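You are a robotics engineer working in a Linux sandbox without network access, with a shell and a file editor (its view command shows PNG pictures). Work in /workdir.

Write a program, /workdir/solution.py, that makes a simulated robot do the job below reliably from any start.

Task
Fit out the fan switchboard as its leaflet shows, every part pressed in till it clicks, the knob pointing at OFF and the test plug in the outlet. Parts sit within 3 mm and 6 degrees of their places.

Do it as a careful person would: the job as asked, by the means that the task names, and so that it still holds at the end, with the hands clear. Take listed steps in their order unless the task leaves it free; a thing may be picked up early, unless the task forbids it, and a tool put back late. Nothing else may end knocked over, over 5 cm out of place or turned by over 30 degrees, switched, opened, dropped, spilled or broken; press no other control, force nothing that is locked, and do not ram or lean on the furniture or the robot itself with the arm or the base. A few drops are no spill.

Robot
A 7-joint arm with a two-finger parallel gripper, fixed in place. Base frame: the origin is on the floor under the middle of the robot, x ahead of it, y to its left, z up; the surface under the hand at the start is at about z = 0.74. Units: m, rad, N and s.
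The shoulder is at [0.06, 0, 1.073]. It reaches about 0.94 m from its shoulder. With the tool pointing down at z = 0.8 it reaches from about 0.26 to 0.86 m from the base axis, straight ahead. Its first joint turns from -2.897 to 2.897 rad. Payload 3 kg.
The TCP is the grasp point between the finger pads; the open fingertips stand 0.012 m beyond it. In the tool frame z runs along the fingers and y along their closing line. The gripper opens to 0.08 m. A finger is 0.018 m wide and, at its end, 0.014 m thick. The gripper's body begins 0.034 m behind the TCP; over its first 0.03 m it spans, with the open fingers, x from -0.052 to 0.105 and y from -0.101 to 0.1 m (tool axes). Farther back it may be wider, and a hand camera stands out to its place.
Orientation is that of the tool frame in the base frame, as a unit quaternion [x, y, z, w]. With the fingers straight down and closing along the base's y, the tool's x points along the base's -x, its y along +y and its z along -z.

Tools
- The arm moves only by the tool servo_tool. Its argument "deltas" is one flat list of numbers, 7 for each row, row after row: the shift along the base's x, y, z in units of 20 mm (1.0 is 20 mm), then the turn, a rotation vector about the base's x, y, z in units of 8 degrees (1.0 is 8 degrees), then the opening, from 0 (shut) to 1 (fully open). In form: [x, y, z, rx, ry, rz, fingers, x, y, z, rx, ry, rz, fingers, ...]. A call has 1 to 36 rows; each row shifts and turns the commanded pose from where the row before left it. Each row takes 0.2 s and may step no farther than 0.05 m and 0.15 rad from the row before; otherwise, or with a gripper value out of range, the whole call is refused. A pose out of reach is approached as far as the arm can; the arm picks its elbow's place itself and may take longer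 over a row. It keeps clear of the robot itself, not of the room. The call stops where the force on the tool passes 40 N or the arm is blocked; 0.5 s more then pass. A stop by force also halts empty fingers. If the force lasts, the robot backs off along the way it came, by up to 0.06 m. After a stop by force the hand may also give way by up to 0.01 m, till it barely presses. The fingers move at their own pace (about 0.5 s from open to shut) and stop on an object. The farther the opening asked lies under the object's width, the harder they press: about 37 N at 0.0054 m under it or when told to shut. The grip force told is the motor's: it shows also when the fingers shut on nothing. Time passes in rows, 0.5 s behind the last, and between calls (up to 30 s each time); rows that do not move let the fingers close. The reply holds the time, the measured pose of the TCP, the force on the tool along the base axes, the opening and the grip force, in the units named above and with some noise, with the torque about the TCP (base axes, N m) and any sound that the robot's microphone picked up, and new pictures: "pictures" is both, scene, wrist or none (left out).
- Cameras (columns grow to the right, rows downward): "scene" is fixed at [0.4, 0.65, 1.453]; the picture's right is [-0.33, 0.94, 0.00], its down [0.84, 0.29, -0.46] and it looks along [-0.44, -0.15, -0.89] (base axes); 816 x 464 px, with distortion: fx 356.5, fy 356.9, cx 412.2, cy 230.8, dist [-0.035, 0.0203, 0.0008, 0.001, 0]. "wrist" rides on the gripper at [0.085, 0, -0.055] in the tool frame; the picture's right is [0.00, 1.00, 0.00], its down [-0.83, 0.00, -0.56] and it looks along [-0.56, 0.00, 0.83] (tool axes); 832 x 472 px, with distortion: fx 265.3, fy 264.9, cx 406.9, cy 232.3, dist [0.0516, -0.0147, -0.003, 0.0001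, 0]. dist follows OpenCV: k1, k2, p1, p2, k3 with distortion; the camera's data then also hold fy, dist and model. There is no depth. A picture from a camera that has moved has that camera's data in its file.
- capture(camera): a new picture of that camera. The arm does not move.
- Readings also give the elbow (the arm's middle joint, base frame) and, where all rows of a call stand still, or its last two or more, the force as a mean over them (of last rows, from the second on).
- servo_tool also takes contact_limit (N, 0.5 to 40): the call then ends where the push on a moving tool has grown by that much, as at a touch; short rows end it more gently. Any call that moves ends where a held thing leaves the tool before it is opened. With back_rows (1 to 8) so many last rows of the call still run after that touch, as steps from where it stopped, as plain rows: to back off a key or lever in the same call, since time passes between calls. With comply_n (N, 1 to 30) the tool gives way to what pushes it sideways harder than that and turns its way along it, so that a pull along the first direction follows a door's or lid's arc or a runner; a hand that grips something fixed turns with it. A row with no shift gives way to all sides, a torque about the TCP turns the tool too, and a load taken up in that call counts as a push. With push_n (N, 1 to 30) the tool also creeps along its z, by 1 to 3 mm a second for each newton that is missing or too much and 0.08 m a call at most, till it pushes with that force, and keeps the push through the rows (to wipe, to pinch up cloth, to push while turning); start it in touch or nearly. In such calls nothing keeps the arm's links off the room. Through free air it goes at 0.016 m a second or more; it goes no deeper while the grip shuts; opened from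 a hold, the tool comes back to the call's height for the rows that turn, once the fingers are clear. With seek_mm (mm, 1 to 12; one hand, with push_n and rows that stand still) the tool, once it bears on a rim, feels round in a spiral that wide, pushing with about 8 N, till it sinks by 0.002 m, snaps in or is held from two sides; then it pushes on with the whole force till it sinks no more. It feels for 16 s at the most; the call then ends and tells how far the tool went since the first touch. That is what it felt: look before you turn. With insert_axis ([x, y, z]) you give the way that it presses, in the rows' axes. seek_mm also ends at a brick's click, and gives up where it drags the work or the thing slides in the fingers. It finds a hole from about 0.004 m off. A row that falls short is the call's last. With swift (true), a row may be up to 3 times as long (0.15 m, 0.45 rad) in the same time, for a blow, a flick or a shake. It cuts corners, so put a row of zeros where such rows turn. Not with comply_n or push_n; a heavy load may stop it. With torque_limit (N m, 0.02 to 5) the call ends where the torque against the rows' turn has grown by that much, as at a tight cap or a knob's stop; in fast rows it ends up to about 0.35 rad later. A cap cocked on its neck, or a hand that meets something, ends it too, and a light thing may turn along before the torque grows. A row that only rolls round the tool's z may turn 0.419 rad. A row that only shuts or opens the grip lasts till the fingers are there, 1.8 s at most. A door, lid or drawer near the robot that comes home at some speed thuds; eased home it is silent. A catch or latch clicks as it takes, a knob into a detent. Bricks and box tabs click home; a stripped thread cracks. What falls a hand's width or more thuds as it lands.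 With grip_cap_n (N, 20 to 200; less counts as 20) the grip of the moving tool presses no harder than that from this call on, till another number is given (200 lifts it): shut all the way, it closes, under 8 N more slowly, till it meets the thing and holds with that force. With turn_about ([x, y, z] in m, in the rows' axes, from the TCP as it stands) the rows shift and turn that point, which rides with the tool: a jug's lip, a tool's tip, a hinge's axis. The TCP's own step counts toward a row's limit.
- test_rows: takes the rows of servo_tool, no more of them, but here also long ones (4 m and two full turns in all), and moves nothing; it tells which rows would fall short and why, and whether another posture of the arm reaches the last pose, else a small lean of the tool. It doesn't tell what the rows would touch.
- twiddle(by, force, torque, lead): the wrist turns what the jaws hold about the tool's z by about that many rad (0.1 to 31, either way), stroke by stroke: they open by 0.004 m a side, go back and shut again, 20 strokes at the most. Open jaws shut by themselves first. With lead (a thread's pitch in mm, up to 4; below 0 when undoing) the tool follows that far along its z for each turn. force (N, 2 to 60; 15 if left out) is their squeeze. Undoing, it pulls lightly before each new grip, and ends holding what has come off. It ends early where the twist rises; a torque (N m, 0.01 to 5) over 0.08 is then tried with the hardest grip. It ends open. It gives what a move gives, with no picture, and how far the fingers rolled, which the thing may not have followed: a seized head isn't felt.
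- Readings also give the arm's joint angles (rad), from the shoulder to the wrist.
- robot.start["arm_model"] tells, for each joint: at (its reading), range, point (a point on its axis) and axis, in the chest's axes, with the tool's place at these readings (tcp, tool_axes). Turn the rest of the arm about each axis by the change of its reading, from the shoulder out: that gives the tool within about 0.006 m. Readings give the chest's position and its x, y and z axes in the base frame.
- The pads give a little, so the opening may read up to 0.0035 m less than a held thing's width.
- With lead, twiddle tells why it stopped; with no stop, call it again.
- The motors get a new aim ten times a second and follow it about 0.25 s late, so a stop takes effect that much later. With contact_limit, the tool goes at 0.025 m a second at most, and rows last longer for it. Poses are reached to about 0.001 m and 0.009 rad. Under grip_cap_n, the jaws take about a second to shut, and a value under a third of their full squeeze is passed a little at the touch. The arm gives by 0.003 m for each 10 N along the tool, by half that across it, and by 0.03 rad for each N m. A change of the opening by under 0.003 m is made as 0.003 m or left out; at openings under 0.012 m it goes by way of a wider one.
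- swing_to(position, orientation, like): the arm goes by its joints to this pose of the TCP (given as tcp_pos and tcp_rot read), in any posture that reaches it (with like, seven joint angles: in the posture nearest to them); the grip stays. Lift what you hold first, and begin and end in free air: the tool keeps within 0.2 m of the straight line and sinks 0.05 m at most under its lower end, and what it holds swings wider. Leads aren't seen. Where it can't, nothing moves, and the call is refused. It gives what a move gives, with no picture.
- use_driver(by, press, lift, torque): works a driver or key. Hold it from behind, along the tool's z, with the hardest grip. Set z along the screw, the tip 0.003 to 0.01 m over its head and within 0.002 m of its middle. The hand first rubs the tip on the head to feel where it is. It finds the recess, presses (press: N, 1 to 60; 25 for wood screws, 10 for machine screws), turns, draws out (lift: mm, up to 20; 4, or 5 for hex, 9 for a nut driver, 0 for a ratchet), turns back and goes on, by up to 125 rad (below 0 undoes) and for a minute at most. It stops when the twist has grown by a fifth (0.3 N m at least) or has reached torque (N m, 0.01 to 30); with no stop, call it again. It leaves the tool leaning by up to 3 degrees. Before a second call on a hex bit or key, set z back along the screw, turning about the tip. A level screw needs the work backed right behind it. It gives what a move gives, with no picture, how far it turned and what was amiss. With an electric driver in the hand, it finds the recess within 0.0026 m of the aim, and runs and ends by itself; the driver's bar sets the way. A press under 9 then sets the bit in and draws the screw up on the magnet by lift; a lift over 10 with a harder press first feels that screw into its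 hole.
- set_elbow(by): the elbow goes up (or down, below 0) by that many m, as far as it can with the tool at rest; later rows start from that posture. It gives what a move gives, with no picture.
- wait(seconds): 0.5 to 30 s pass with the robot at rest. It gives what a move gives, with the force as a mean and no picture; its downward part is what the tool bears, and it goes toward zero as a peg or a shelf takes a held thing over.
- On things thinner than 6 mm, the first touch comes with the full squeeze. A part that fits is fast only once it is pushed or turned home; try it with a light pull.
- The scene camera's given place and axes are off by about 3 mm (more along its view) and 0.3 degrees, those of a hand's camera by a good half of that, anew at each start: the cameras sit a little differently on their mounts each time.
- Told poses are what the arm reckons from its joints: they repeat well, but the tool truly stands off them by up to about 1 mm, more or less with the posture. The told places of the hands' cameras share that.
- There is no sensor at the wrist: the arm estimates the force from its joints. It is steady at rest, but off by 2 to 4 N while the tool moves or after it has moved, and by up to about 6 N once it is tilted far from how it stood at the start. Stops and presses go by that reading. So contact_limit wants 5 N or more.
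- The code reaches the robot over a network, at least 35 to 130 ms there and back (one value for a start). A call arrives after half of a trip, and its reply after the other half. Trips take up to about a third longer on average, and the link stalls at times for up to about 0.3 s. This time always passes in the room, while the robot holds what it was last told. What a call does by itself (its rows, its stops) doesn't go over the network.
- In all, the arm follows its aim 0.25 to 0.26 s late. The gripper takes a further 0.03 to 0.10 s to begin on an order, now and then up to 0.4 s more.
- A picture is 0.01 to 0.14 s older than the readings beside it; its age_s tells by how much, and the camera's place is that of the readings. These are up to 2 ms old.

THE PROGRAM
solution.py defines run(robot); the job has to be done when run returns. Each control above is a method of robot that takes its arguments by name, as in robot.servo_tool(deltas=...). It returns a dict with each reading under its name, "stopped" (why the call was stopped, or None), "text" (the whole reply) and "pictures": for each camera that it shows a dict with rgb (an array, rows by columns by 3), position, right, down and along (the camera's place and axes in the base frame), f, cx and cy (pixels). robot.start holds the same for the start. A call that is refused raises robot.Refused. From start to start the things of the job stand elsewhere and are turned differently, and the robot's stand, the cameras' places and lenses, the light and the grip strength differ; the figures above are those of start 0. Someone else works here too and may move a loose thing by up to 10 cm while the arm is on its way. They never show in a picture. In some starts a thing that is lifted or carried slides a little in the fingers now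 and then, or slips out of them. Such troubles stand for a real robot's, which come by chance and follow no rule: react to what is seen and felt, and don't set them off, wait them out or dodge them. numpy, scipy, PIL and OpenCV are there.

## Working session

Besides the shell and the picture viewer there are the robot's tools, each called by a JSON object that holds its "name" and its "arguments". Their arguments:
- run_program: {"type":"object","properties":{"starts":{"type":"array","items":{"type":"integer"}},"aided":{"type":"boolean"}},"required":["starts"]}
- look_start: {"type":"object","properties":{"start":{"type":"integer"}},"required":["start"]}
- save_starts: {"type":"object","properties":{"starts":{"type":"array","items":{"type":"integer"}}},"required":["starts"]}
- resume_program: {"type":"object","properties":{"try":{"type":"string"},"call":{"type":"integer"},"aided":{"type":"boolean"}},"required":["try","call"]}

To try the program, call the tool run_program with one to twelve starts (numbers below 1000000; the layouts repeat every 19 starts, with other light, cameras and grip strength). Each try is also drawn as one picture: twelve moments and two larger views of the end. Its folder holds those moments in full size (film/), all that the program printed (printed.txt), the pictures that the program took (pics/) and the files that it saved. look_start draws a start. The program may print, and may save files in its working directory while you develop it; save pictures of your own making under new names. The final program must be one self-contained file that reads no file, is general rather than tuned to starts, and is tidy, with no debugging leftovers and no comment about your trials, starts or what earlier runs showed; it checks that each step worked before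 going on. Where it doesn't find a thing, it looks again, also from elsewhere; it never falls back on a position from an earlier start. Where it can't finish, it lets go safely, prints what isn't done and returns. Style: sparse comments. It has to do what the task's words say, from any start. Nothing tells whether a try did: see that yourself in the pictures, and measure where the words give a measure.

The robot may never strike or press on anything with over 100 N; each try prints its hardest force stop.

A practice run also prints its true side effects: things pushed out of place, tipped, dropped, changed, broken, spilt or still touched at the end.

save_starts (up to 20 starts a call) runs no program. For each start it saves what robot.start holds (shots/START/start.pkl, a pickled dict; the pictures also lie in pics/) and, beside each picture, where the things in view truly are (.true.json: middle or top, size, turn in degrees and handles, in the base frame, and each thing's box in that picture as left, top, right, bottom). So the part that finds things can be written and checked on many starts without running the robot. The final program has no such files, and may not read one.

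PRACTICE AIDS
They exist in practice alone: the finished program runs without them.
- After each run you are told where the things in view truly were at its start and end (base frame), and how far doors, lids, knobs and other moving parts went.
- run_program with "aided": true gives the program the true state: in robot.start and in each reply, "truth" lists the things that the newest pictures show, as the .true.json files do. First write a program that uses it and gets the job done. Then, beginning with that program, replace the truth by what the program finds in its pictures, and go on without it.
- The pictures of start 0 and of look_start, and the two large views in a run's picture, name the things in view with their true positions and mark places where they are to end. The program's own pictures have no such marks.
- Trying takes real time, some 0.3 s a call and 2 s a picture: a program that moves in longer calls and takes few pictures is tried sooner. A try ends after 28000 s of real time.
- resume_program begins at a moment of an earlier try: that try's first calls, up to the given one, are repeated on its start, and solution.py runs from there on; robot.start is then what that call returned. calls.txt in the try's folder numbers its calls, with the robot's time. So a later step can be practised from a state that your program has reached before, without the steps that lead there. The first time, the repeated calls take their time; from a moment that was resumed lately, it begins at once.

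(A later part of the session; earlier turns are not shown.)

```bash
cd /workdir && cat src/a_base.py src/b_shapes.py
```

```text
"""Fits out the fan switchboard: modules, cover frame, speed knob and test plug."""
from dataclasses import dataclass, field
from functools import cached_property
from itertools import product, repeat

import cv2
import numpy as np
from numpy.linalg import inv, norm
from scipy.ndimage import gaussian_filter, median_filter
from scipy.spatial import ConvexHull
from scipy.spatial.transform import Rotation

MM = 1e-3
DEG = np.pi / 180
X, Y, Z = np.eye(3)
TABLE = 0.74
DOWN = np.diag([-1.0, 1.0, -1.0, 1.0])
HALF_TURN = np.diag([-1.0, -1.0, 1.0, 1.0])


class Trouble(Exception):
    """A step that cannot be finished."""


# ---------------------------------------------------------------- poses

def pose(shift=(0, 0, 0), turn=(0, 0, 0)):
    shift, turn = np.broadcast_arrays(np.asarray(shift, float), np.asarray(turn, float))
    out = np.zeros(shift.shape[:-1] + (4, 4))
    out[..., :3, :3] = Rotation.from_rotvec(turn.reshape(-1, 3).copy()).as_matrix().reshape(
        out[..., :3, :3].shape)
    out[..., :3, 3] = shift
    out[..., 3, 3] = 1
    return out


def apply(frame, points):
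    return points @ frame[:3, :3].T + frame[:3, 3]


def unit(vectors):
    return vectors / np.maximum(norm(vectors, axis=-1, keepdims=True), 1e-12)


def turn_between(start, end):
    return Rotation.from_matrix(end[:3, :3] @ start[:3, :3].T).as_rotvec()


def nudged(frame, shift=(0, 0, 0), turn=(0, 0, 0)):
    """The frame shifted, and turned about its own origin, along the base's axes."""
    return pose(frame[..., :3, 3] + shift, turn) @ pose(-frame[..., :3, 3]) @ frame


def apply_each(frames, points):
    return points @ frames[..., :3, :3].swapaxes(-1, -2) + frames[..., None, :3, 3]


def at_height(frame, height):
    return nudged(frame, Z * (height - frame[2, 3]))


def hand_pose(place, heading, pitch=0.0):
    """Fingers down and the camera facing the heading; a pitch below 0 looks more steeply."""
    return pose(place, Z * heading) @ pose(turn=-Y * pitch) @ DOWN


# ---------------------------------------------------------------- shapes (sizes in mm)

MAT, BLACK, GREY, WHITE, RED, ORANGE, YELLOW = range(7)


def box(width, depth, x=0, y=0):
    return np.array([[1, 1], [-1, 1], [-1, -1], [1, -1]]) * [width / 2, depth / 2] + [x, y]


def disc(size, x=0, y=0):
    angles = np.linspace(0, 2 * np.pi, 12 if size < 10 else 24, endpoint=False)
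    return np.c_[np.cos(angles), np.sin(angles)] * size / 2 + [x, y]


def wrapped(*outlines):
    points = np.vstack(outlines)
    return points[ConvexHull(points).vertices]


def raised(points, height):
    return np.c_[points, np.full(len(points), height)] * MM


def side_normals(outline):
    along = unit(np.roll(outline, -1, 0) - outline)
    return np.c_[along[:, 1], -along[:, 0], np.zeros(len(outline))]


def within(outline, points):
    normals = side_normals(outline)[:, :2]
    return (points @ normals.T < (normals * outline).sum(1)).all(1)


def spaced(low, high, step):
    count = max(1, round((high - low) / step))
    return low + (high - low) * (np.arange(count) + 0.5) / count


def grid(*axes):
    return np.stack(np.meshgrid(*axes, indexing="ij"), -1)


def filling(outline, step):
    low, high = outline.min(0), outline.max(0)
    points = grid(spaced(low[0], high[0], step), spaced(low[1], high[1], step)).reshape(-1, 2)
    return points[within(outline, points)]


@dataclass(eq=False)
class Shape:
    """Upright prisms (outline, bottom, top, colour) with flat marks (outline, height, tone)."""
    solids: list
    marks: list = field(default_factory=list)
    face: tuple = None
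    turns: int = 1

    def joined(self, other, shift):
        x, y, z = shift / MM
        return Shape(self.solids + [(o + [x, y], low + z, top + z, colour)
                                    for o, low, top, colour in other.solids],
                     self.marks + [(o + [x, y], at + z, tone) for o, at, tone in other.marks])

    @cached_property
    def blocks(self):
        return [np.vstack([raised(o, low), raised(o, top)]) for o, low, top, _ in self.solids]

    @cached_property
    def corners(self):
        return np.vstack(self.blocks)

    @cached_property
    def middle(self):
        return (self.corners.min(0) + self.corners.max(0)) / 2

    @cached_property
    def radius(self):
        return norm(self.corners - self.middle, axis=1).max()

    @cached_property
    def planes(self):
        normals, offsets = [], []
        for outline, low, top, _ in self.solids:
            sides = side_normals(outline)
            normals.append(np.vstack([sides, Z, -Z]))
            offsets.append(np.r_[(sides[:, :2] * outline).sum(1), top, -low] * MM)
        firsts = np.cumsum([0] + [len(n) for n in normals[:-1]])
        return np.vstack(normals), np.concatenate(offsets), firsts

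    def holds(self, points):
        normals, offsets, firsts = self.planes
        return (np.maximum.reduceat(points @ normals.T - offsets, firsts, 1) < 0).any(1)

    def hides(self, points, eye):
        normals, offsets, firsts = self.planes
        rate = (eye - points) @ normals.T
        reach = (offsets - 0.1 * MM - points @ normals.T) / np.where(rate == 0, 1e-12, rate)
        enter = np.maximum.reduceat(np.where(rate < 0, reach, 0), firsts, 1)
        leave = np.minimum.reduceat(np.where(rate >= 0, reach, 1), firsts, 1)
        return (np.maximum(enter, 0) < np.minimum(leave, 1)).any(1)

    @cached_property
    def edges(self):
        """Points on the edges, their directions and the normals of the two faces."""
        lines = []
        for outline, low, top, _ in self.solids:
            sides, under, over = side_normals(outline), raised(outline, low), raised(outline, top)
            lines += zip(over, np.roll(over, -1, 0), sides, repeat(Z))
            lines += zip(under, np.roll(under, -1, 0), sides, repeat(-Z))
            lines += zip(under, over, sides, np.roll(sides, 1, 0))
        for outline, height, tone in self.marks:
            if tone < 0:
                ring = raised(outline, height)
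                lines += zip(ring, np.roll(ring, -1, 0), repeat(Z), repeat(Z))
        step = 1.5 * MM + self.radius / 60
        rows = np.array([[a + unit(b - a) * at, unit(b - a), first, second]
                         for a, b, first, second in lines for at in spaced(0, norm(b - a), step)])
        beside = [self.holds(rows[:, 0] + (rows[:, i] - rows[:, 5 - i] / 2) * 0.2 * MM)
                  for i in (2, 3)]
        upright = rows[:, 1, 2] != 0
        return rows[~np.where(upright, beside[0] | beside[1], beside[0])].transpose(1, 0, 2)

    @cached_property
    def skin(self):
        """Points spread evenly over the faces, with their normals and colours."""
        rows = []
        step = 2.5 * MM + self.radius / 12
        for outline, low, top, colour in self.solids:
            for height, normal in ((top, Z), (low, -Z)):
                rows += [[*p, *normal, colour] for p in raised(filling(outline, step / MM), height)]
            along = np.roll(outline, -1, 0) - outline
            marks = np.r_[0, np.cumsum(norm(along, axis=1))]
            for at in spaced(0, marks[-1], step / MM):
                i = np.searchsorted(marks, at) - 1
                x, y = (outline[i] + unit(along[i]) * (at - marks[i])) * MM
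                rows += [[x, y, z, *side_normals(outline)[i], colour]
                         for z in spaced(low * MM, top * MM, step)]
        rows = np.array(rows)
        rows = rows[~self.holds(rows[:, :3] + rows[:, 3:6] * 0.3 * MM)]
        return rows[:, :3], rows[:, 3:6], rows[:, 6].astype(int)

    @cached_property
    def pattern(self):
        """A grid over the marked face, which points lie on it, and their tones at each turn."""
        outline, height = self.face
        steps = spaced(outline.min(), outline.max(), 0.8)
        points = grid(steps, steps, [height]).reshape(-1, 3)
        on_face = within(outline, points[:, :2])
        turns = pose(turn=Z * np.linspace(0, 2 * np.pi, self.turns, endpoint=False)[:, None])
        tones = [sum(tone * within(mark, turned[:, :2]) for mark, _, tone in self.marks)
                 for turned in apply_each(inv(turns), points[on_face])]
        return points.reshape(len(steps), -1, 3) * MM, on_face, turns, np.array(tones, float)


def module(width, colour, *extras, **details):
    head, body = (box(width, 45), 17.8, 29, colour), (box(width - 2.2, 40), 0, 17.8, BLACK)
    return Shape([head, body, *extras], **details)


BAYS = ((-78.25, 19.5), (-56.25, 20), (-33.75, 20), (0, 42.5), (33.75, 20), (68.25, 41.5))
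HOLES = ((7.5, 0, 13), (5.5, -9.5, -9), (5.5, 9.5, -9))
FIGURES = [box(13, 5, 0, 17.3)] + [box(4.5, 7, x, y) for x in (-15.8, 15.8) for y in (-11, 11)]

BOARD = Shape([(box(231, 91.5), -1, 0, GREY), (box(234.5, 94.5), -22, -1, WHITE),
               (box(234.5, 94.5), -32, -22, BLACK), (box(270.5, 113), -39.5, -32, YELLOW)],
              [(box(width, 41, x), 0, -1) for x, width in BAYS])
FUSE = module(21.4, BLACK, (disc(14.4), 29, 36.3, BLACK))
LAMP = module(21.4, RED, (box(15, 30), 29, 31, RED))
SWITCH = module(21.6, WHITE, (box(18, 36), 29, 32.5, WHITE))
REGULATOR = module(44.2, GREY, (disc(6), 29, 39, GREY), face=(box(41, 41), 29), turns=4,
                   marks=[(outline, 29, 1) for outline in FIGURES])
OUTLET = module(44.5, WHITE, face=(box(38, 38), 29), turns=4,
                marks=[(disc(*hole), 29, -1) for hole in HOLES])
FRAME = Shape([(outline, 0, 9, YELLOW) for side in (-1, 1) for outline in
               (box(235, 24.15, 0, side * 35.425), box(26.75, 46.7, side * 104.125))])
KNOB = Shape([(disc(24), 0, 16.5, WHITE)], [(box(2.2, 9, 0, 5.7), 17.9, -1)],
             face=(disc(21), 17.9), turns=180)
PLUG = Shape([(wrapped(*(disc(16, *at) for at in ((11, -12), (-11, -12), (5, 12), (-5, 12)))),
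               17, 43, ORANGE), *((disc(size - 1, x, y), 1, 17, YELLOW) for size, x, y in HOLES)],
             [(disc(6, x, -8), 43.5, -1) for x in (-9, 0, 9)], face=(disc(27), 43.5), turns=24)


def finger_blocks(gap):
    """The corners of each finger's pad and link, in the tool's frame."""
    pad = [(y, z) for y in (0, 14) for z in (-6, 12)]
    link = [(8, -6), (14, -6), (13, -22), (27, -22), (13, -40), (27, -40)]
    return [np.array([(x, side * (y + gap / 2 / MM), z) for y, z in profile for x in (-9.5, 9.5)])
            * MM for profile in (pad, link) for side in (-1, 1)]
```

```bash
cd /workdir && cat src/c_vision.py
```

```text
# ---------------------------------------------------------------- vision

# Ranges of hue in degrees, of strength and of lightness beside the mat, for each colour.
COLOURS = {MAT: ((112, 190), (0.12, 0.5), (-1.1, 9)),
           BLACK: ((-999, 999), (-1, 0.25), (-9, -0.35)),
           GREY: ((-999, 999), (-1, 0.15), (-0.85, 0.45)),
           WHITE: ((-999, 999), (-1, 0.15), (-0.1, 9)),
           RED: ((-20, 22), (0.18, 9), (-9, 9)),
           ORANGE: ((18, 65), (0.25, 9), (-9, 9)),
           YELLOW: ((50, 102), (0.1, 0.8), (-1.2, 9))}
CHANCE = np.random.default_rng(0)


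def between(values, limits, softness):
    low, high = limits
    return np.clip(np.minimum(values - low, high - values) / softness + 0.5, 0, 1)


def round_brush(radius):
    return cv2.getStructuringElement(cv2.MORPH_ELLIPSE, (2 * radius + 1,) * 2)


def sample(image, pixels, method=cv2.INTER_LINEAR):
    pixels = pixels.astype(np.float32)
    return cv2.remap(image, pixels[..., 0], pixels[..., 1], method, borderMode=cv2.BORDER_REPLICATE)


class View:
    """A picture of the hand's camera with the distortion taken out."""

    def __init__(self, picture, tool, opening, mount):
        self.told = pose(picture["position"], Rotation.from_matrix(
            np.column_stack([picture[k] for k in ("right", "down", "along")])).as_rotvec())
        self.tool, self.mount = tool, mount
        self.lens = np.array([[picture["f"], 0, picture["cx"]],
                              [0, picture.get("fy", picture["f"]), picture["cy"]], [0, 0, 1]])
        rgb = np.asarray(picture["rgb"], np.float32)
        self.size = np.array(rgb.shape[1::-1])
        source = np.dstack(cv2.initUndistortRectifyMap(
            self.lens, np.array(picture.get("dist", [0.0] * 5)), None, self.lens,
            tuple(self.size), cv2.CV_32FC1))
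        self.rgb = sample(rgb, source, cv2.INTER_CUBIC).clip(0, 255)
        self.tones = cv2.GaussianBlur(100 * np.log(self.rgb + 40), (0, 0), 0.5)
        self.inside = ((source > 3) & (source < self.size - 4)).all(-1)
        self.inside[-32:] = False
        self.fingers = [apply(tool, block) for block in finger_blocks(opening)]

    @property
    def camera(self):
        return self.told @ self.mount

    @property
    def eye(self):
        return self.camera[:3, 3]

    def pixels(self, seen):
        return (seen / np.maximum(seen[..., 2:], 1e-3)) @ self.lens[:2].T

    def project(self, points):
        return self.pixels(apply(inv(self.camera), points))

    def cover(self, blocks, margin):
        mask = np.zeros(self.inside.shape, np.uint8)
        for block in blocks:
            outline = self.project(block).clip(-2000, 3000).round().astype(np.int32)
            cv2.fillConvexPoly(mask, cv2.convexHull(outline), 1)
        return cv2.dilate(mask, np.ones((2 * margin + 1,) * 2)) > 0

    @cached_property
    def usable(self):
        usable = self.inside & ~self.cover(self.fingers, 3 if self.mount[:3, 3].any() else 8)
        usable[[0, -1]] = usable[:, [0, -1]] = False
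        return usable

    @cached_property
    def colours(self):
        """How well each pixel suits each colour. The green mat sets the white balance."""
        red, green, blue = cv2.split(np.log(cv2.GaussianBlur(self.rgb, (0, 0), 0.8) + 6))
        tints = np.dstack([red - green, blue - green, (red + green + blue) / 3])
        some = tints[self.usable][::11]
        greenness = np.minimum(-some[:, 0], 0.05 - some[:, 1])
        mat = np.median(some[greenness >= np.percentile(greenness, 94)], 0)
        for _ in range(3):
            mat = np.median(some[norm(some[:, :2] - mat[:2], axis=1) < 0.08], 0)
        warm, cool, lightness = cv2.split(tints - mat - np.float32([0.21, 0.13, 0]))
        hue = (np.arctan2(-cool, warm) / DEG + 90) % 360 - 90
        strength = np.hypot(warm, cool)
        shares = np.dstack([between(hue, hues, 14) * between(strength, strengths, 0.08)
                            * between(lightness, lights, 0.6)
                            for hues, strengths, lights in COLOURS.values()])
        shares[..., 1:] -= shares[..., :1]
        return shares * self.usable[..., None]

    def cells(self, pixels):
        cells = (pixels + 0.5).clip(0, self.size - 1).astype(int)
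        return cells[..., 1], cells[..., 0]

    def shows(self, points):
        return self.usable[self.cells(self.project(points))]

    def nearest_edges(self, pixels, across, reach):
        """How far across each point the best edge lies, and how sure it is."""
        steps = np.arange(-reach - 1, reach + 1.01, 0.25)
        line = pixels[:, None] + steps[:, None] * across[:, None]
        along = (across[:, ::-1] * [-1.3, 1.3])[:, None]
        profile = sum(sample(self.tones, line + k * along, cv2.INTER_CUBIC) for k in (-1, 0, 1)) / 3
        slope = norm(profile[:, 4:] - profile[:, :-4], axis=2)
        before, here, after, steps = slope[:, :-2], slope[:, 1:-1], slope[:, 2:], steps[3:-3]
        merit = ((here >= before) & (here > after)) * np.sqrt(here) * np.exp(
            -0.5 * (steps / (0.6 * reach)) ** 2)
        best = np.arange(len(merit)), merit.argmax(1)
        bend = np.minimum((before - 2 * here + after)[best], -1e-6)
        offset = steps[best[1]] + 0.25 * np.clip((before - after)[best] / bend / 2, -0.5, 0.5)
        return offset, (merit[best] > 0) * np.clip((here[best] - 2) / 10, 0, 1)


def visible_edges(shape, place, view, others):
    points, along, first, second = shape.edges
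    eye = apply(inv(place), view.eye)
    sight = unit(eye - points)
    facing, other_facing = (sight * first).sum(1), (sight * second).sum(1)
    rounded = ((first * second).sum(1) > 0.8) & (along[:, 2] != 0)
    seen = np.where(rounded, facing * other_facing < 0, np.maximum(facing, other_facing) > 0)
    seen &= view.shows(apply(place, points))
    for thing, where in [(shape, place), *others]:
        seen[seen] = ~thing.hides(apply(inv(where) @ place, points[seen]),
                                  apply(inv(where), view.eye))
    return points[seen], along[seen]


def match_edges(shape, views, model, spread, others=(), reaches=(4, 3, 2, 1.5, 1.2)):
    """Finds the amounts for which model(amounts), a place and a camera mount, fits the edges.

    Also tells what share of the edges in view were found."""
    amounts, agreement = np.zeros(len(spread)), 0.0
    for reach in reaches:
        placings = [model(amounts + step) for step in np.vstack([0 * spread, np.diag(spread) / 100])]
        misses, slopes, weights = [], [], []
        for view in views:
            points, along = visible_edges(shape, placings[0][0], view, others)
            if not len(points):
                continue
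            frames = [inv(view.told @ mount) @ place for place, mount in placings]
            pixels = np.array([view.pixels(apply(frame, points)) for frame in frames])
            along = unit(view.pixels(apply(frames[0], points + along * 1e-4)) - pixels[0])
            across = along[:, ::-1] * [-1, 1]
            miss, weight = view.nearest_edges(pixels[0], across, reach)
            misses.append(miss)
            weights.append(weight)
            slopes.append(100 * ((pixels[1:] - pixels[0]) * across).sum(2).T)
        if sum(map(len, misses)) < 15:
            return amounts, 0.0
        miss, slope, sure = map(np.concatenate, (misses, slopes, weights))
        step = np.zeros(len(spread))
        for _ in range(5):
            weighted = slope.T * sure / (1 + ((miss - slope @ step) / (0.3 * reach)) ** 2)
            step = np.linalg.solve(weighted @ slope + np.eye(len(step)),
                                   weighted @ miss - amounts / spread)
        amounts = amounts + step * spread
        agreement = np.mean((sure > 0.2) & (np.abs(miss - slope @ step) < 0.6))
    return amounts, agreement


def leeway(shift, turn):
    return np.r_[np.broadcast_to(shift, 3) * MM, np.broadcast_to(turn, 3) * DEG]


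def displaced(place, amounts, about):
    return about @ pose(amounts[..., :3], amounts[..., 3:]) @ inv(about) @ place


def fit(shape, place, views, spread, others=(), tool=None, **options):
    """The place, within about that spread, at which the shape's edges fit the views.

    The spread is along the base's axes, or along those of the tool that holds the shape."""
    about = pose(apply(place, shape.middle)) if tool is None else tool
    amounts, agreement = match_edges(
        shape, views, lambda a: (displaced(place, a, about), views[0].mount), spread, others,
        **options)
    return displaced(place, amounts, about), agreement


def seen_at(shape, places, points, view):
    """For each place: the line of sight in the shape's frame, and the pixels of its points."""
    frames = (inv(view.camera) @ places)[:, :3]
    sight = np.einsum("ni,nij->nj", unit(frames @ np.r_[shape.middle, 1]), frames[..., :3])
    image = np.float32(view.lens @ frames) @ np.float32(np.c_[points, np.ones(len(points))].T)
    return sight, (image[:, :2] / np.maximum(image[:, 2:], 1e-3)).transpose(0, 2, 1)


def colour_match(shape, places, views, every=1):
    """For each place: how much of the shape's skin shows its colour, and how much is in view."""
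    points, normals, colours = (part[::every] for part in shape.skin)
    match, area = np.zeros((2, len(places)))
    for view in views:
        sight, pixels = seen_at(shape, places, points, view)
        facing, cells = np.maximum(-sight @ normals.T, 0), view.cells(pixels)
        match += (facing * view.colours[(*cells, colours)]).sum(1)
        area += (facing * view.usable[cells]).sum(1)
    return match, area


def by_colour(shape, views, every=1):
    return lambda places: colour_match(shape, places, views, every)[0]


def strange_edges(view, things):
    """The edges that those things don't account for, as complex numbers of twice their angle."""
    grey = cv2.GaussianBlur(view.tones.mean(2), (0, 0), 0.6)
    along = 1j * cv2.Sobel(grey, -1, 1, 0) - cv2.Sobel(grey, -1, 0, 1)
    known = np.zeros(grey.shape, np.uint8)
    for shape, place in things:
        known[view.cells(view.project(apply(place, visible_edges(shape, place, view, ())[0])))] = 1
    strange = view.usable & (cv2.dilate(known, round_brush(2)) == 0)
    return gaussian_filter(strange * along ** 2 / (np.abs(along) ** 2 + 200), 2)


def by_edges(shape, views, things):
    """A measure of how well the shape suits the strange edges. The first thing is the board."""
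    points, along, first, second = shape.edges[:, ::3]
    sharp = (first * second).sum(1) < 0.8
    pictures = [strange_edges(view, things) for view in views]

    def measure(places):
        match = 0.2 * by_colour(shape, views, 3)(places)
        on_board = apply_each(inv(things[0][1]) @ places, points)
        outside = (on_board[..., 2] > 0) | (np.abs(on_board[..., :2]) > BOARD.corners[0, :2]).any(2)
        for view, picture in zip(views, pictures):
            sight, pixels = seen_at(shape, places, points, view)
            one, other = sight @ first.T < 0, sight @ second.T < 0
            way = (seen_at(shape, places, points + along * MM, view)[1] - pixels) @ [1, 1j]
            suits = (picture[view.cells(pixels)] * way.conj() / (way + 1e-9)).real
            match += (suits * (outside & np.where(sharp, one | other, one ^ other))).sum(1)
        return match
    return measure


def colour_around(shape, middles, views):
    """How much the shape's main colour goes on outside it."""
    ring = raised(disc(2.3 * shape.radius / MM), 0)
    total, count = 0, 1e-6
    for view in views:
        cells = view.cells(view.pixels(apply(inv(view.camera), middles)[:, None] + ring))
        total = total + view.colours[(*cells, shape.solids[0][3])].clip(0).sum(1)
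        count = count + view.usable[cells].sum(1)
    return total / count


def climb(shape, places, measure, spread, tool=None, brood=20):
    """Moves each place by trial to where the measure is higher."""
    for shrink in 0.72 ** np.arange(6):
        amounts = CHANCE.normal(size=(len(places), brood, 6)) * spread * shrink
        amounts *= CHANCE.random(amounts.shape) < 0.6
        amounts[:, 0] = 0
        pivots = pose(places[:, :3] @ np.r_[shape.middle, 1])[:, None] if tool is None else tool
        trials = displaced(places[:, None], amounts, pivots)
        best = measure(trials.reshape(-1, 4, 4)).reshape(-1, brood).argmax(1)
        places = trials[np.arange(len(places)), best]
    return places


def read_marks(shape, place, views, others=()):
    """The place turned about its z to suit the marks on its face, and how well they suit."""
    points, on_face, turns, tones = shape.pattern
    marked = apply(place, points.reshape(-1, 3)[on_face])
    likeness, weights = np.zeros(shape.turns), 1e-6
    for view in views:
        seen = view.shows(marked)
        for thing, where in [(shape, place), *others]:
            seen &= ~thing.hides(apply(inv(where), marked), apply(inv(where), view.eye))
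        sight = view.eye - marked.mean(0)
        if seen.mean() > 0.8 and unit(sight) @ place[:3, 2] > 0.25:
            green = sample(view.tones[..., 1], view.project(apply(place, points)))
            green.flat[~on_face] = np.median(green.flat[on_face])
            detail = (green - median_filter(green, 17)).flat[on_face][seen]
            limit = np.percentile(np.abs(detail), 95)
            weight = sight @ place[:3, 2] / norm(sight) ** 3
            likeness += weight * unit(tones[:, seen] - tones[:, seen].mean(1, keepdims=True)) @ unit(
                detail.clip(-limit, limit))
            weights += weight
    return place @ turns[likeness.argmax()], likeness.max() / weights


def along_pointer(place, view):
    """The knob's place, turned a little so that its y runs along the red pointer."""
    points = raised(filling(box(8, 13, 0, 5), 0.25), KNOB.face[1])
    redness = sample(view.tones, view.project(apply(place, points))[None])[0] @ [1, -1.5, 0.5]
    redness -= np.median(redness)
    weights = np.clip(redness / (np.percentile(redness, 93) + 1e-6) - 0.4, 1e-9, 0.2)
    (xx, xy), (_, yy) = np.cov(points[:, :2].T, aweights=weights)
    return place @ pose(turn=Z * np.arctan2(-2 * xy, yy - xx) / 2)


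def end_dividers(board, views):
    """How clearly a divider shows near each end of the empty board; only the fuse's end has one."""
    across = np.add.outer([-67.5, 67.5], [-3.5, 0, 3.5]).ravel()
    points = apply(board, grid(across, spaced(-15, 15, 2), [0])[:, :, 0] * MM)
    ridges = np.zeros(2)
    for view in views:
        green = sample(view.tones[..., 1], view.project(points)).reshape(2, 3, -1)
        seen = view.shows(points).reshape(2, 3, -1).all(1)
        ridges += ((green[:, 1] - np.maximum(green[:, 0], green[:, 2])) * seen).mean(1)
    return ridges


@dataclass
class Sighting:
    place: np.ndarray
    edges: float
    colour: float
    marks: float

    @property
    def merit(self):
        return self.edges + self.colour + 0.4 * (self.marks - 0.3) * (self.marks != 0)


def settle(shape, place, views, spread, others=(), tool=None):
    """Fits the shape from a nearby place and tells how well it suits."""
    place, _ = fit(shape, place, views, spread, others, tool)
    marks = 0.0
    if tool is None and shape.face:
        place, marks = read_marks(shape, place, views, others)
    place, edges = fit(shape, place, views, spread / 2, others, tool, reaches=(2, 1.5, 1.2))
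    if shape is KNOB and marks > 0.4:
        place = along_pointer(place, views[0])
    match, area = colour_match(shape, place[None], views)
    in_view = sum(view.shows(apply(place, shape.corners)).mean() for view in views)
    colour = max(match[0], 0) / (area[0] + 3) * min(4 * in_view / len(views), 1)
    return Sighting(place, edges, colour, marks)


def track(shape, places, views, likely, possible, others=(), tool=None):
    """Finds the shape again, within the likely spread of the first place if it can.

    A later place has to suit better, and one within the possible spread clearly better."""
    near = [settle(shape, place, views, likely, others, tool) for place in places]
    starts = np.array([places[0], places[-1], places[-1]])
    far = [settle(shape, start, views, possible, others, tool)
           for start in (places[0], *climb(shape, starts, by_colour(shape, views), possible, tool))]
    doubts = [0] + [0.05] * (len(near) - 1) + [0.15] * len(far)
    return max(zip(near + far, doubts), key=lambda pair: pair[0].merit - pair[1])[0]


def best_views(views, points, count):
    def worth(view):
        sight = view.eye - points.mean(0)
        return view.shows(points).mean() ** 2 * sight[2] / norm(sight) ** 2
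    return sorted(views, key=worth, reverse=True)[:count]


def distinct(items, same, count):
    kept = []
    for item in items:
        if len(kept) < count and not any(same(item, other) for other in kept):
            kept.append(item)
    return kept


def ways_up(shape):
    """The turns that put each side down on which the shape may lie; upright comes first."""
    sides = pose(turn=np.array([0 * X, X, -X, Y, -Y, 2 * X]) * np.pi / 2)
    return sides[:1] if shape.radius > 0.1 else sides


def set_on(shape, turns, spots):
    """Places with those turns at which the shape stands on the spots."""
    places = turns.copy()
    places[:, :3, 3] = spots - turns[:, :3, :3] @ shape.middle * [1, 1, 0]
    places[:, 2, 3] -= (turns[:, 2, :3] @ shape.corners.T).min(1)
    return places


def strewn(shape, spots):
    sides = ways_up(shape)
    turns = pose(turn=Z * CHANCE.uniform(0, 2 * np.pi, (len(spots), 1)))
    return set_on(shape, turns @ sides[CHANCE.integers(-8, len(sides), len(spots)).clip(0)], spots)


def likely_spots(shape, spots, views, count):
    places = strewn(shape, spots)
    picks = np.arange(len(spots))
    for apart, keep in ((0.012, 50), (min(1.3 * shape.radius, 0.05), count)):
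        if len(picks) < len(spots):
            places[picks] = climb(shape, places[picks], by_colour(shape, views, 4),
                                  leeway([6, 6, 0], [0, 0, 20]))
        middles = places[:, :3] @ np.r_[shape.middle, 1]
        match, area = colour_match(shape, places[picks], views, every=4)
        promise = match / (area + area.max() / 5) - colour_around(shape, middles[picks], views)
        order = np.argsort(-promise)[:500]
        picks = distinct(picks[order[promise[order] > promise.max() - 0.45]],
                         lambda i, j: norm(middles[i] - middles[j]) < apart, keep)
        picks = np.array(picks)
    return np.c_[middles[picks, :2], spots[picks, 2]]


def flat_turns(shape):
    turns = pose(turn=Z * np.arange(12)[:, None] * 30 * DEG)
    return (turns[:, None] @ ways_up(shape)).reshape(-1, 4, 4)


def search(shape, spots, views, others=(), tries=4):
    """Looks for the shape on any of the spots, any way up; the best sightings come first."""
    step = leeway([4, 4, 2], [5, 5, 12] if len(ways_up(shape)) > 1 else [0, 0, 12])
    found = []
    for spot in likely_spots(shape, spots, views, tries):
        near = best_views(views, spot + shape.corners - shape.middle * [1, 1, 0], 4)
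        starts = climb(shape, set_on(shape, flat_turns(shape), spot), by_colour(shape, near, 3), step)
        match = colour_match(shape, starts, near)[0]
        starts = starts[np.argsort(-match - 0.1 * np.abs(match) * (starts[:, 2, 2] > 0.9))[:12]]
        rough = [fit(shape, start, near[:3], leeway(3, 6), reaches=(6, 4, 2.5, 1.5))
                 for start in starts]
        rough.sort(key=lambda pair: -pair[1] - 0.1 * pair[0][2, 2])
        found += [settle(shape, start, near, leeway(3, 6), others) for start, _ in rough[:3]]
    return sorted(found, key=lambda sighting: -sighting.merit)


def search_by_edges(shape, spots, views, things):
    """Looks for a shape that has fallen on those spots: it may lie aslant, or dark on dark."""
    spots = CHANCE.choice(spots, 30000)
    measure = by_edges(shape, best_views(views, spots[:200], 5), things)
    flat, tilts = strewn(shape, spots), pose(turn=CHANCE.normal(size=spots.shape) * [0.6, 0.6, 0])
    places = np.vstack([flat, set_on(shape, tilts @ flat, spots)])
    match = np.concatenate([measure(some) for some in np.split(places, 40)])
    places = climb(shape, places[np.argsort(-match)[:200]], measure, leeway(3, 10))
    places = distinct(places[np.argsort(-measure(places))],
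                      lambda a, b: norm((a - b)[:, 2:] * [0.01, 1]) < 4 * MM, 12)
    return [settle(shape, place, best_views(views, apply(place, shape.corners), 4), leeway(3, 6),
                   things) for place in places if place[2, 2] > 0 or shape is not FRAME]
```

```bash
cd /workdir && cat src/d_arm.py src/e_parts.py src/f_bench.py
```

```text
# ---------------------------------------------------------------- arm

STIFFNESS = 3000.0
FIRM = 29.0
SHOULDER = 0.06 * X
HIGH = 1.05


def swing_from_upright(tool):
    axis = np.cross(-Z, tool[..., :3, 2])
    return unit(axis) * lean(tool)[..., None]


def lean(tool):
    return np.arccos(np.clip(-tool[..., 2, 2], -1, 1))


def wrist_middle(tool):
    return np.arctan2(tool[..., 1, 3], tool[..., 0, 3]) + 42 * DEG


def wrist_turn(tool):
    """How far the wrist is turned from the middle of its range."""
    ahead = -(pose(turn=-swing_from_upright(tool)) @ tool)[..., :2, 0]
    heading = np.arctan2(ahead[..., 1], ahead[..., 0])
    return (heading - wrist_middle(tool) + np.pi) % (2 * np.pi) - np.pi


def way_between(start, end, step=0.035, twist=0.14):
    """The heading turns the way that the wrist's range allows, while the lean changes directly."""
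    first, last = (wrist_middle(tool) + wrist_turn(tool) for tool in (start, end))
    tilt, last_tilt = swing_from_upright(start), swing_from_upright(end)
    shift, turn = end[:3, 3] - start[:3, 3], turn_between(start, end)
    direct = norm(turn) < 0.1
    angle = norm(turn) if direct else abs(last - first) + norm(last_tilt - tilt)
    count = int(max(1, np.ceil(norm(shift) / step), np.ceil(angle / twist)))
    shares = np.arange(1, count + 1)[:, None] / count
    if direct:
        return nudged(start, shift * shares, turn * shares)
    return (pose(start[:3, 3] + shift * shares, tilt + (last_tilt - tilt) * shares)
            @ pose(turn=Z * (first + (last - first) * shares)) @ DOWN)


def way_through(stops, **steps):
    """Poses from the first stop to the last; each stop comes twice, so as not to be cut off."""
    way = [stops[0]]
    for stop in stops[1:]:
        if not np.allclose(way[-1], stop, atol=1e-5):
            way += [*way_between(way[-1], stop, **steps), stop]
    return np.array(way[:-1] if len(way) > 1 else way * 2)


class Arm:
    """The arm counts a part as clicked from its click until it is heard to pop out."""

    def __init__(self, robot):
        self.robot = robot
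        self.state = robot.start
        self.gap = self.opening
        self.clicked = False

    @property
    def tool(self):
        return pose(self.state["tcp_pos"], Rotation.from_quat(self.state["tcp_rot"]).as_rotvec())

    @property
    def opening(self):
        return self.state["opening"]

    @property
    def push(self):
        return self.state["ft_force"][2]

    def rows(self, way):
        return [float(value) for start, end in zip(way, way[1:]) for value in (
            *(end[:3, 3] - start[:3, 3]) / 0.02, *turn_between(start, end) / (8 * DEG),
            min(self.gap / 0.08, 1))]

    def follow(self, way, **options):
        """Runs through the poses and tells whether nothing stopped it."""
        for first in range(0, len(way) - 1, 36):
            self.state = self.robot.servo_tool(deltas=self.rows(way[first:first + 37]), **options)
            heard = "".join(line for line in self.state["text"].splitlines()
                            if line.startswith("heard"))
            self.clicked = (self.clicked or "snap" in heard or "click" in heard) and "pop" not in heard
            if self.state["stopped"]:
                return False
        return True

    def move(self, *stops, step=0.035, **options):
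        return self.follow(way_through([self.tool, *stops], step=step), **options)

    def shift(self, by, **options):
        return self.move(nudged(self.tool, by), **options)

    def stay(self, **options):
        return self.follow([self.tool] * 3, **options)

    def push_until_click(self):
        """Pushes down step by step, firmly at most, and eases off again."""
        for _ in range(14):
            if self.clicked or self.push > FIRM or not self.shift(-Z * 2.5 * MM):
                break
        if self.push > 3:
            self.shift(Z * self.push / STIFFNESS)

    def set_gap(self, gap):
        self.gap = gap
        self.follow([self.tool] * 2)

    def reaches(self, *stops):
        way = [self.tool]
        for stop in stops:
            way += list(way_between(way[-1], stop, step=0.4, twist=0.7))
        return "fall short" not in self.robot.test_rows(deltas=self.rows(way))["text"]

    def is_twisted(self):
        joints = self.state["joint angles"]
        return abs(joints[2]) > 1.5 or abs(joints[4]) > 1.7

    def untwist(self):
        """Rises high over the bench and takes a plain posture there."""
        bearing = np.arctan2(self.tool[1, 3], self.tool[0, 3])
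        outward = np.array([np.cos(bearing), np.sin(bearing), 0])
        high = hand_pose(0.45 * outward + Z * HIGH, bearing)
        if self.reaches(at_height(self.tool, HIGH - 0.1), high):
            self.move(at_height(self.tool, HIGH - 0.1), high)
        else:
            shoulder = np.add(self.state["chest position"], SHOULDER)
            raising = pose(shoulder, np.cross(outward, Z) * np.arange(0, 0.31, 0.05)[:, None])
            self.follow(raising @ pose(-shoulder) @ self.tool)
        self.state = self.robot.swing_to(
            position=high[:3, 3].tolist(), like=[float(bearing), -0.4, 0, 2.4, 0, 1.1, 0],
            orientation=Rotation.from_matrix(high[:3, :3]).as_quat().tolist())


# ---------------------------------------------------------------- parts

GRIP = np.dtype([("tool", float, (4, 4)), ("point", float, 3), ("width", float), ("gap", float),
                 ("cost", float), ("seats", bool)])


def grips_round(point, heading, width, depths, seats=False, cost=0.0, pitches=range(0, 360, 15)):
    """Grips from all round a closing line, with the tips going those depths beyond the point."""
    point = np.array(point) * MM
    return [(hand_pose(point, (heading + side) * DEG, pitch * DEG) @ pose(Z * (depth - 12) * MM),
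             point, width * MM, (width + slack) * MM,
             cost + 0.12 * (depths[0] - depth) + 0.05 * (13 - slack), seats and pitch == 0)
            for side, pitch, depth, slack in product((0, 180), pitches, depths, (13, 7))]


def grips_by_corners(size):
    """Shallow grips on any end or corner of a block, for when little of it stands out."""
    grips = []
    for across, angle in product((X, -X, Y, -Y, Z, -Z), np.arange(0, 360, 15) * DEG):
        along = Rotation.from_rotvec(across * angle).apply(np.roll(across, 1))
        point = (Z * size / 2 - np.clip(30 * along, 7 - size / 2, size / 2 - 7)) * MM
        tool = pose(point - 8 * MM * along)
        tool[:3, :3] = np.c_[np.cross(across, along), across, along]
        width = abs(across @ size) * MM
        grips.append((tool, point, width, width + 14 * MM, 2.0, False))
    return grips


def alike(grips, grip):
    return norm(grips.tool[:, :3, :3] - grip.tool[:3, :3], axis=(1, 2)) < 0.01


@dataclass(eq=False)
class Part:
    """The seat is in the board's frame; the part first meets the board a stroke above it.

    It can be pressed at the points (x, y, z, finger gap), rights itself from its tilt and
    may be left turned by its play."""
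    name: str
    shape: Shape
    seat: np.ndarray
    stroke: float
    grips: np.ndarray
    press_points: list
    reversible: bool = False
    tilt: float = 18 * DEG
    play: float = 6 * DEG
    place: np.ndarray = None
    mishap: np.ndarray = None
    failed_grasps: list = field(default_factory=list)
    offered: bool = False
    presses: int = 0
    home: bool = False

    def likenesses(self, place):
        return place @ pose(turn=Z * np.pi * np.arange(1 + self.reversible)[:, None])

    def seen_from(self, goal):
        return max(inv(goal) @ self.likenesses(self.place), key=lambda offset: offset[0, 0])

    def misfit(self, goal):
        """The sideways shift, the rise of the highest corner and the turn against that place."""
        offset = self.seen_from(goal)
        moves = apply(offset, self.shape.corners) - self.shape.corners
        return (norm(moves.mean(0)[:2]), moves[:, 2].max(),
                norm(Rotation.from_matrix(offset[:3, :3]).as_rotvec()))


def parts_in_order():
    def part(name, shape, x, z, stroke, grips, press_points, **details):
        return Part(name, shape, pose(np.array([x, 0, z]) * MM), stroke * MM,
                    np.array(grips, GRIP).view(np.recarray), np.array(press_points) * MM, **details)

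    def module_part(name, shape, x):
        width = np.ptp(shape.corners[:, 0]) / MM
        grips = (grips_round((0, 0, 25), 0, 45, (4,), seats=True)
                 + grips_round((0, 0, 25), 0, 45, (-1,), cost=0.6)
                 + grips_round((0, 0, 25), 90, width, (4, -1))
                 + grips_round((0, 0, 8), 0, 40, (4,), cost=0.6, pitches=range(90, 271, 30))
                 + grips_by_corners(np.array([width - 1, 43, 30.5])))
        return part(name, shape, x, -18, 18, grips, [(0, 0, 29, 38)], reversible=width < 30)

    frame_grips = grips_round((104.1, 0, 7), 90, 26.75, (2.5,), seats=True)
    for x, y in product((0, -60, 60), (-35.4, 35.4)):
        frame_grips += grips_round((x, y, 7), 0, 24.15, (2.5,), seats=x == 0, cost=abs(x) / 100)
    knob_grips = [grip for aside in range(-80, 90, 20) for grip in grips_round(
        (0, 0, 10), 90 + aside, 24, (4, 0), seats=True, cost=abs(aside) / 300)]
    plug_grips = (grips_round((0, 0, 30), 0, 40, (9, 3), seats=True)
                  + grips_round((0, -10, 30), 90, 38, (9, 3)))
    return [module_part("fuse", FUSE, -78.75), module_part("lamp", LAMP, -56.25),
            module_part("first switch", SWITCH, -33.75), module_part("second switch", SWITCH, 33.75),
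            module_part("regulator", REGULATOR, 0), module_part("outlet", OUTLET, 67.5),
            part("cover frame", FRAME, 0, 0, 11, frame_grips,
                 [(x, 0, 9, 60) for x in (0, -70, 70)], reversible=True),
            part("knob", KNOB, 0, 11, 10, knob_grips, [(0, 0, 17, 0)], play=3 * DEG),
            part("test plug", PLUG, 67.5, -6, 17, plug_grips, [(0, 0, 43, 0)], tilt=9 * DEG)]


# ---------------------------------------------------------------- the bench

CELL = 2 * MM
CELL_X, CELL_Y = np.arange(-0.42, 0.46, CELL), np.arange(-0.40, 0.46, CELL)
MARGINS = np.float32([-12, -8, -4, 0, 2, 4, 6, 8, 10, 14, 20]) * MM
LEAFLET_SLOPE = 2.0


def cell_of(points):
    return (np.rint((points[..., :2] - [CELL_X[0], CELL_Y[0]]) / CELL).astype(np.int32)
            .clip(0, [len(CELL_X) - 1, len(CELL_Y) - 1]))


def distance_to(cells):
    return cv2.distanceTransform(np.uint8(~cells), cv2.DIST_L2, 5) * CELL


def hand_lumps():
    """Lumps (x, y, z, half size, side on which it moves with the opening) that fill the hand."""
    finger = [(x, y, 12) for x in (-9, -3, 3, 9) for y in (0, 5, 10, 14)]
    finger += [(x, y, z) for x in (-9, 0, 9) for y, z in ((0, 3), (14, 3), (14, -6), (21, -14),
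                                                          (27, -22))]
    body = [(x, y, -40) for x in np.linspace(-46, 46, 8) for y in np.linspace(-95, 95, 15)]
    body += [(x, y, z) for x in (-46, 46) for y in np.linspace(-95, 95, 7) for z in (-60, -85)]
    camera = [(x, y, z) for x in (60, 73, 86, 99) for y in (-24, -8, 8, 24) for z in (-47, -75)]
    return np.array([(x * MM, side * y * MM, z * MM, 0, side) for x, y, z in finger for side in (-1, 1)]
                    + [(*np.multiply(point, MM), 8 * MM, 0) for point in body + camera])


HAND = hand_lumps()


class Relief:
    """Heights over the bench, for telling how much room a point has, or how much it lacks."""

    def __init__(self, frame, heights):
        self.to_bench = inv(frame)
        self.widened = np.dstack([(cv2.dilate if margin > 0 else cv2.erode)(
            np.float32(heights), round_brush(round(abs(margin) / CELL))) for margin in MARGINS])

    def room(self, points):
        points = apply(self.to_bench, points)
        cells = cell_of(points)
        above = np.float32(points[..., 2:]) - self.widened[cells[..., 0], cells[..., 1]]
        return np.minimum(above, MARGINS).max(-1)

    def hand_room(self, tools, gaps):
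        fingers = (tools[:, :3, 1] * np.reshape(gaps, (-1, 1)) / 2)[:, None] * HAND[:, 4:]
        room = (self.room(apply_each(tools, HAND[:, :3]) + fingers) - HAND[:, 3]).min(1)
        along = tools[:, :3, 2]
        inward = -tools[:, :3, 3] * [1, 1, 0]
        inward = unit(inward - along * (inward * along).sum(1, keepdims=True))
        wrist = tools[:, :3, 3] - 0.21 * along + 0.088 * inward
        under_wrist = wrist[:, None] + raised(np.vstack([disc(9), disc(110)]), -65)
        return np.minimum(room, self.room(under_wrist).min(1))


class Bench:
    """Where things are. Its frame lies on the mat under the board, with y away from the robot."""

    def __init__(self, board, parts):
        self.board, self.parts = board, parts
        self.frame = board @ pose(Z * BOARD.corners[:, 2].min(),
                                  Z * np.pi * (board[:3, 1] @ board[:3, 3] < 0))
        self.floor = apply(self.frame, grid(CELL_X, CELL_Y, [0.0])[:, :, 0])
        self.mat = self.bare = np.ones(self.floor.shape[:2], bool)
        self.leaflets, self.clutter = np.zeros((2, *self.mat.shape))

    @property
    def assembly(self):
        shape = BOARD
        for part in self.parts:
            if part.home:
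                shape = shape.joined(part.shape, part.seat[:3, 3])
        return shape

    def seat(self, part):
        return self.board @ part.seat

    def things(self, but=None):
        return [(self.assembly, self.board)] + [
            (part.shape, part.place) for part in self.parts
            if part is not but and not part.home and part.place is not None]

    def heights(self, things):
        heights = np.zeros(self.mat.shape, np.float32)
        blocks = [apply(inv(self.frame) @ place, block) for shape, place in things
                  for block in shape.blocks]
        for block in sorted(blocks, key=lambda block: block[:, 2].max()):
            cv2.fillConvexPoly(heights, cv2.convexHull(cell_of(block)[:, ::-1].copy()),
                               block[:, 2].max())
        return heights

    def reliefs(self, but=None):
        """What is known to be in the way, and that together with what only may be."""
        known = np.maximum(self.heights(self.things(but)), self.leaflets)
        return Relief(self.frame, known), Relief(self.frame, np.maximum(known, self.clutter))

    def outline_mat(self, views):
        green = sum(view.colours[(*view.cells(view.project(self.floor)), MAT)] > 0.5
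                    for view in views)
        green = cv2.morphologyEx(np.uint8(green > 0), cv2.MORPH_OPEN, np.ones((5, 5)))
        self.bare = green > 0
        self.mat = cv2.fillConvexPoly(0 * green, cv2.convexHull(cv2.findNonZero(green)), 1) > 0

    def map_the_rest(self, views):
        """Finds the leaflets and other things by where they hide the mat."""
        things = self.things()
        levels = np.arange(0, 40, 6) * MM
        points = self.floor + Z * levels[:, None, None, None]
        green, strange = np.zeros((2, *points.shape[:-1]), int)
        for view in views:
            cells = view.cells(view.project(points))
            mat = view.colours[..., MAT] > 0.5
            known = view.cover([apply(place, block) for shape, place in things
                                for block in shape.blocks], 3)
            green += mat[cells]
            strange += (view.usable & ~mat & ~known)[cells]
        filled = np.cumprod((green == 0) & (strange >= 2), axis=0).sum(0)
        clutter = cv2.morphologyEx(np.float32(filled * 5.5 * MM), cv2.MORPH_OPEN, np.ones((3, 3)))
        self.clutter = np.where(self.mat, clutter, (0.35 * distance_to(self.mat)).clip(0, 0.04))

        bare = np.uint8((green[0] > strange[0]) | (self.heights(things) > 0))
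        _, patches, sizes, _ = cv2.connectedComponentsWithStats(
            cv2.morphologyEx(bare, cv2.MORPH_OPEN, np.ones((3, 3))))
        bare = patches == 1 + sizes[1:, cv2.CC_STAT_AREA].argmax()
        ends = np.where(bare, CELL_Y, -1).max(1)
        seen = (ends > 0.1) & (bare.sum(1) * CELL > 0.2)
        foot = np.interp(CELL_X, CELL_X[seen], median_filter(ends[seen], 75))
        self.leaflets = (LEAFLET_SLOPE * (CELL_Y - foot[:, None] + 3 * MM)).clip(0, 0.27)
        self.leaflets[:3] = np.maximum(self.leaflets[:3], 0.15)

    def spots(self):
        """Where loose parts may stand: on hidden patches of the mat, on all of it, or anywhere."""
        heights = self.heights(self.things()[:1])
        tops = self.floor + Z * heights[..., None]
        mat = self.mat & (heights < 0.03)
        patches = mat & ~self.bare & (distance_to(self.bare) < 0.03)
        return [tops[::step, ::step][cells[::step, ::step]]
                for cells, step in ((patches, 2), (mat, 3), (distance_to(self.mat) < 0.09, 3))]

    def spots_on_board(self):
        heights = self.heights(self.things()[:1])
        bays = grid(spaced(-80, 80, 2), spaced(-12, 12, 2), [-22, -20, -14, -7]).reshape(-1, 3)
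        return np.vstack([(self.floor + Z * heights[..., None])[heights > 0.03],
                          apply(self.board, bays * MM)])

    def free_spots(self, part, count):
        room = distance_to(self.heights(self.things(part)) + self.leaflets + self.clutter > 0)
        awkward = (0.3 * (abs(norm(self.floor[..., :2], axis=-1) - 0.53) - 0.12).clip(0)
                   + 0.3 * (CELL_Y - 0.08).clip(0)
                   + 0.03 * norm(self.floor - self.frame[:3, 3], axis=-1))
        merit = (room.clip(0, part.shape.radius + 0.03) - awkward)[::2, ::2].ravel()
        spots = self.floor[::2, ::2].reshape(-1, 3)[np.argsort(-merit)[:3000]]
        return distinct(spots, lambda a, b: norm(a - b) < 0.06, count)
```

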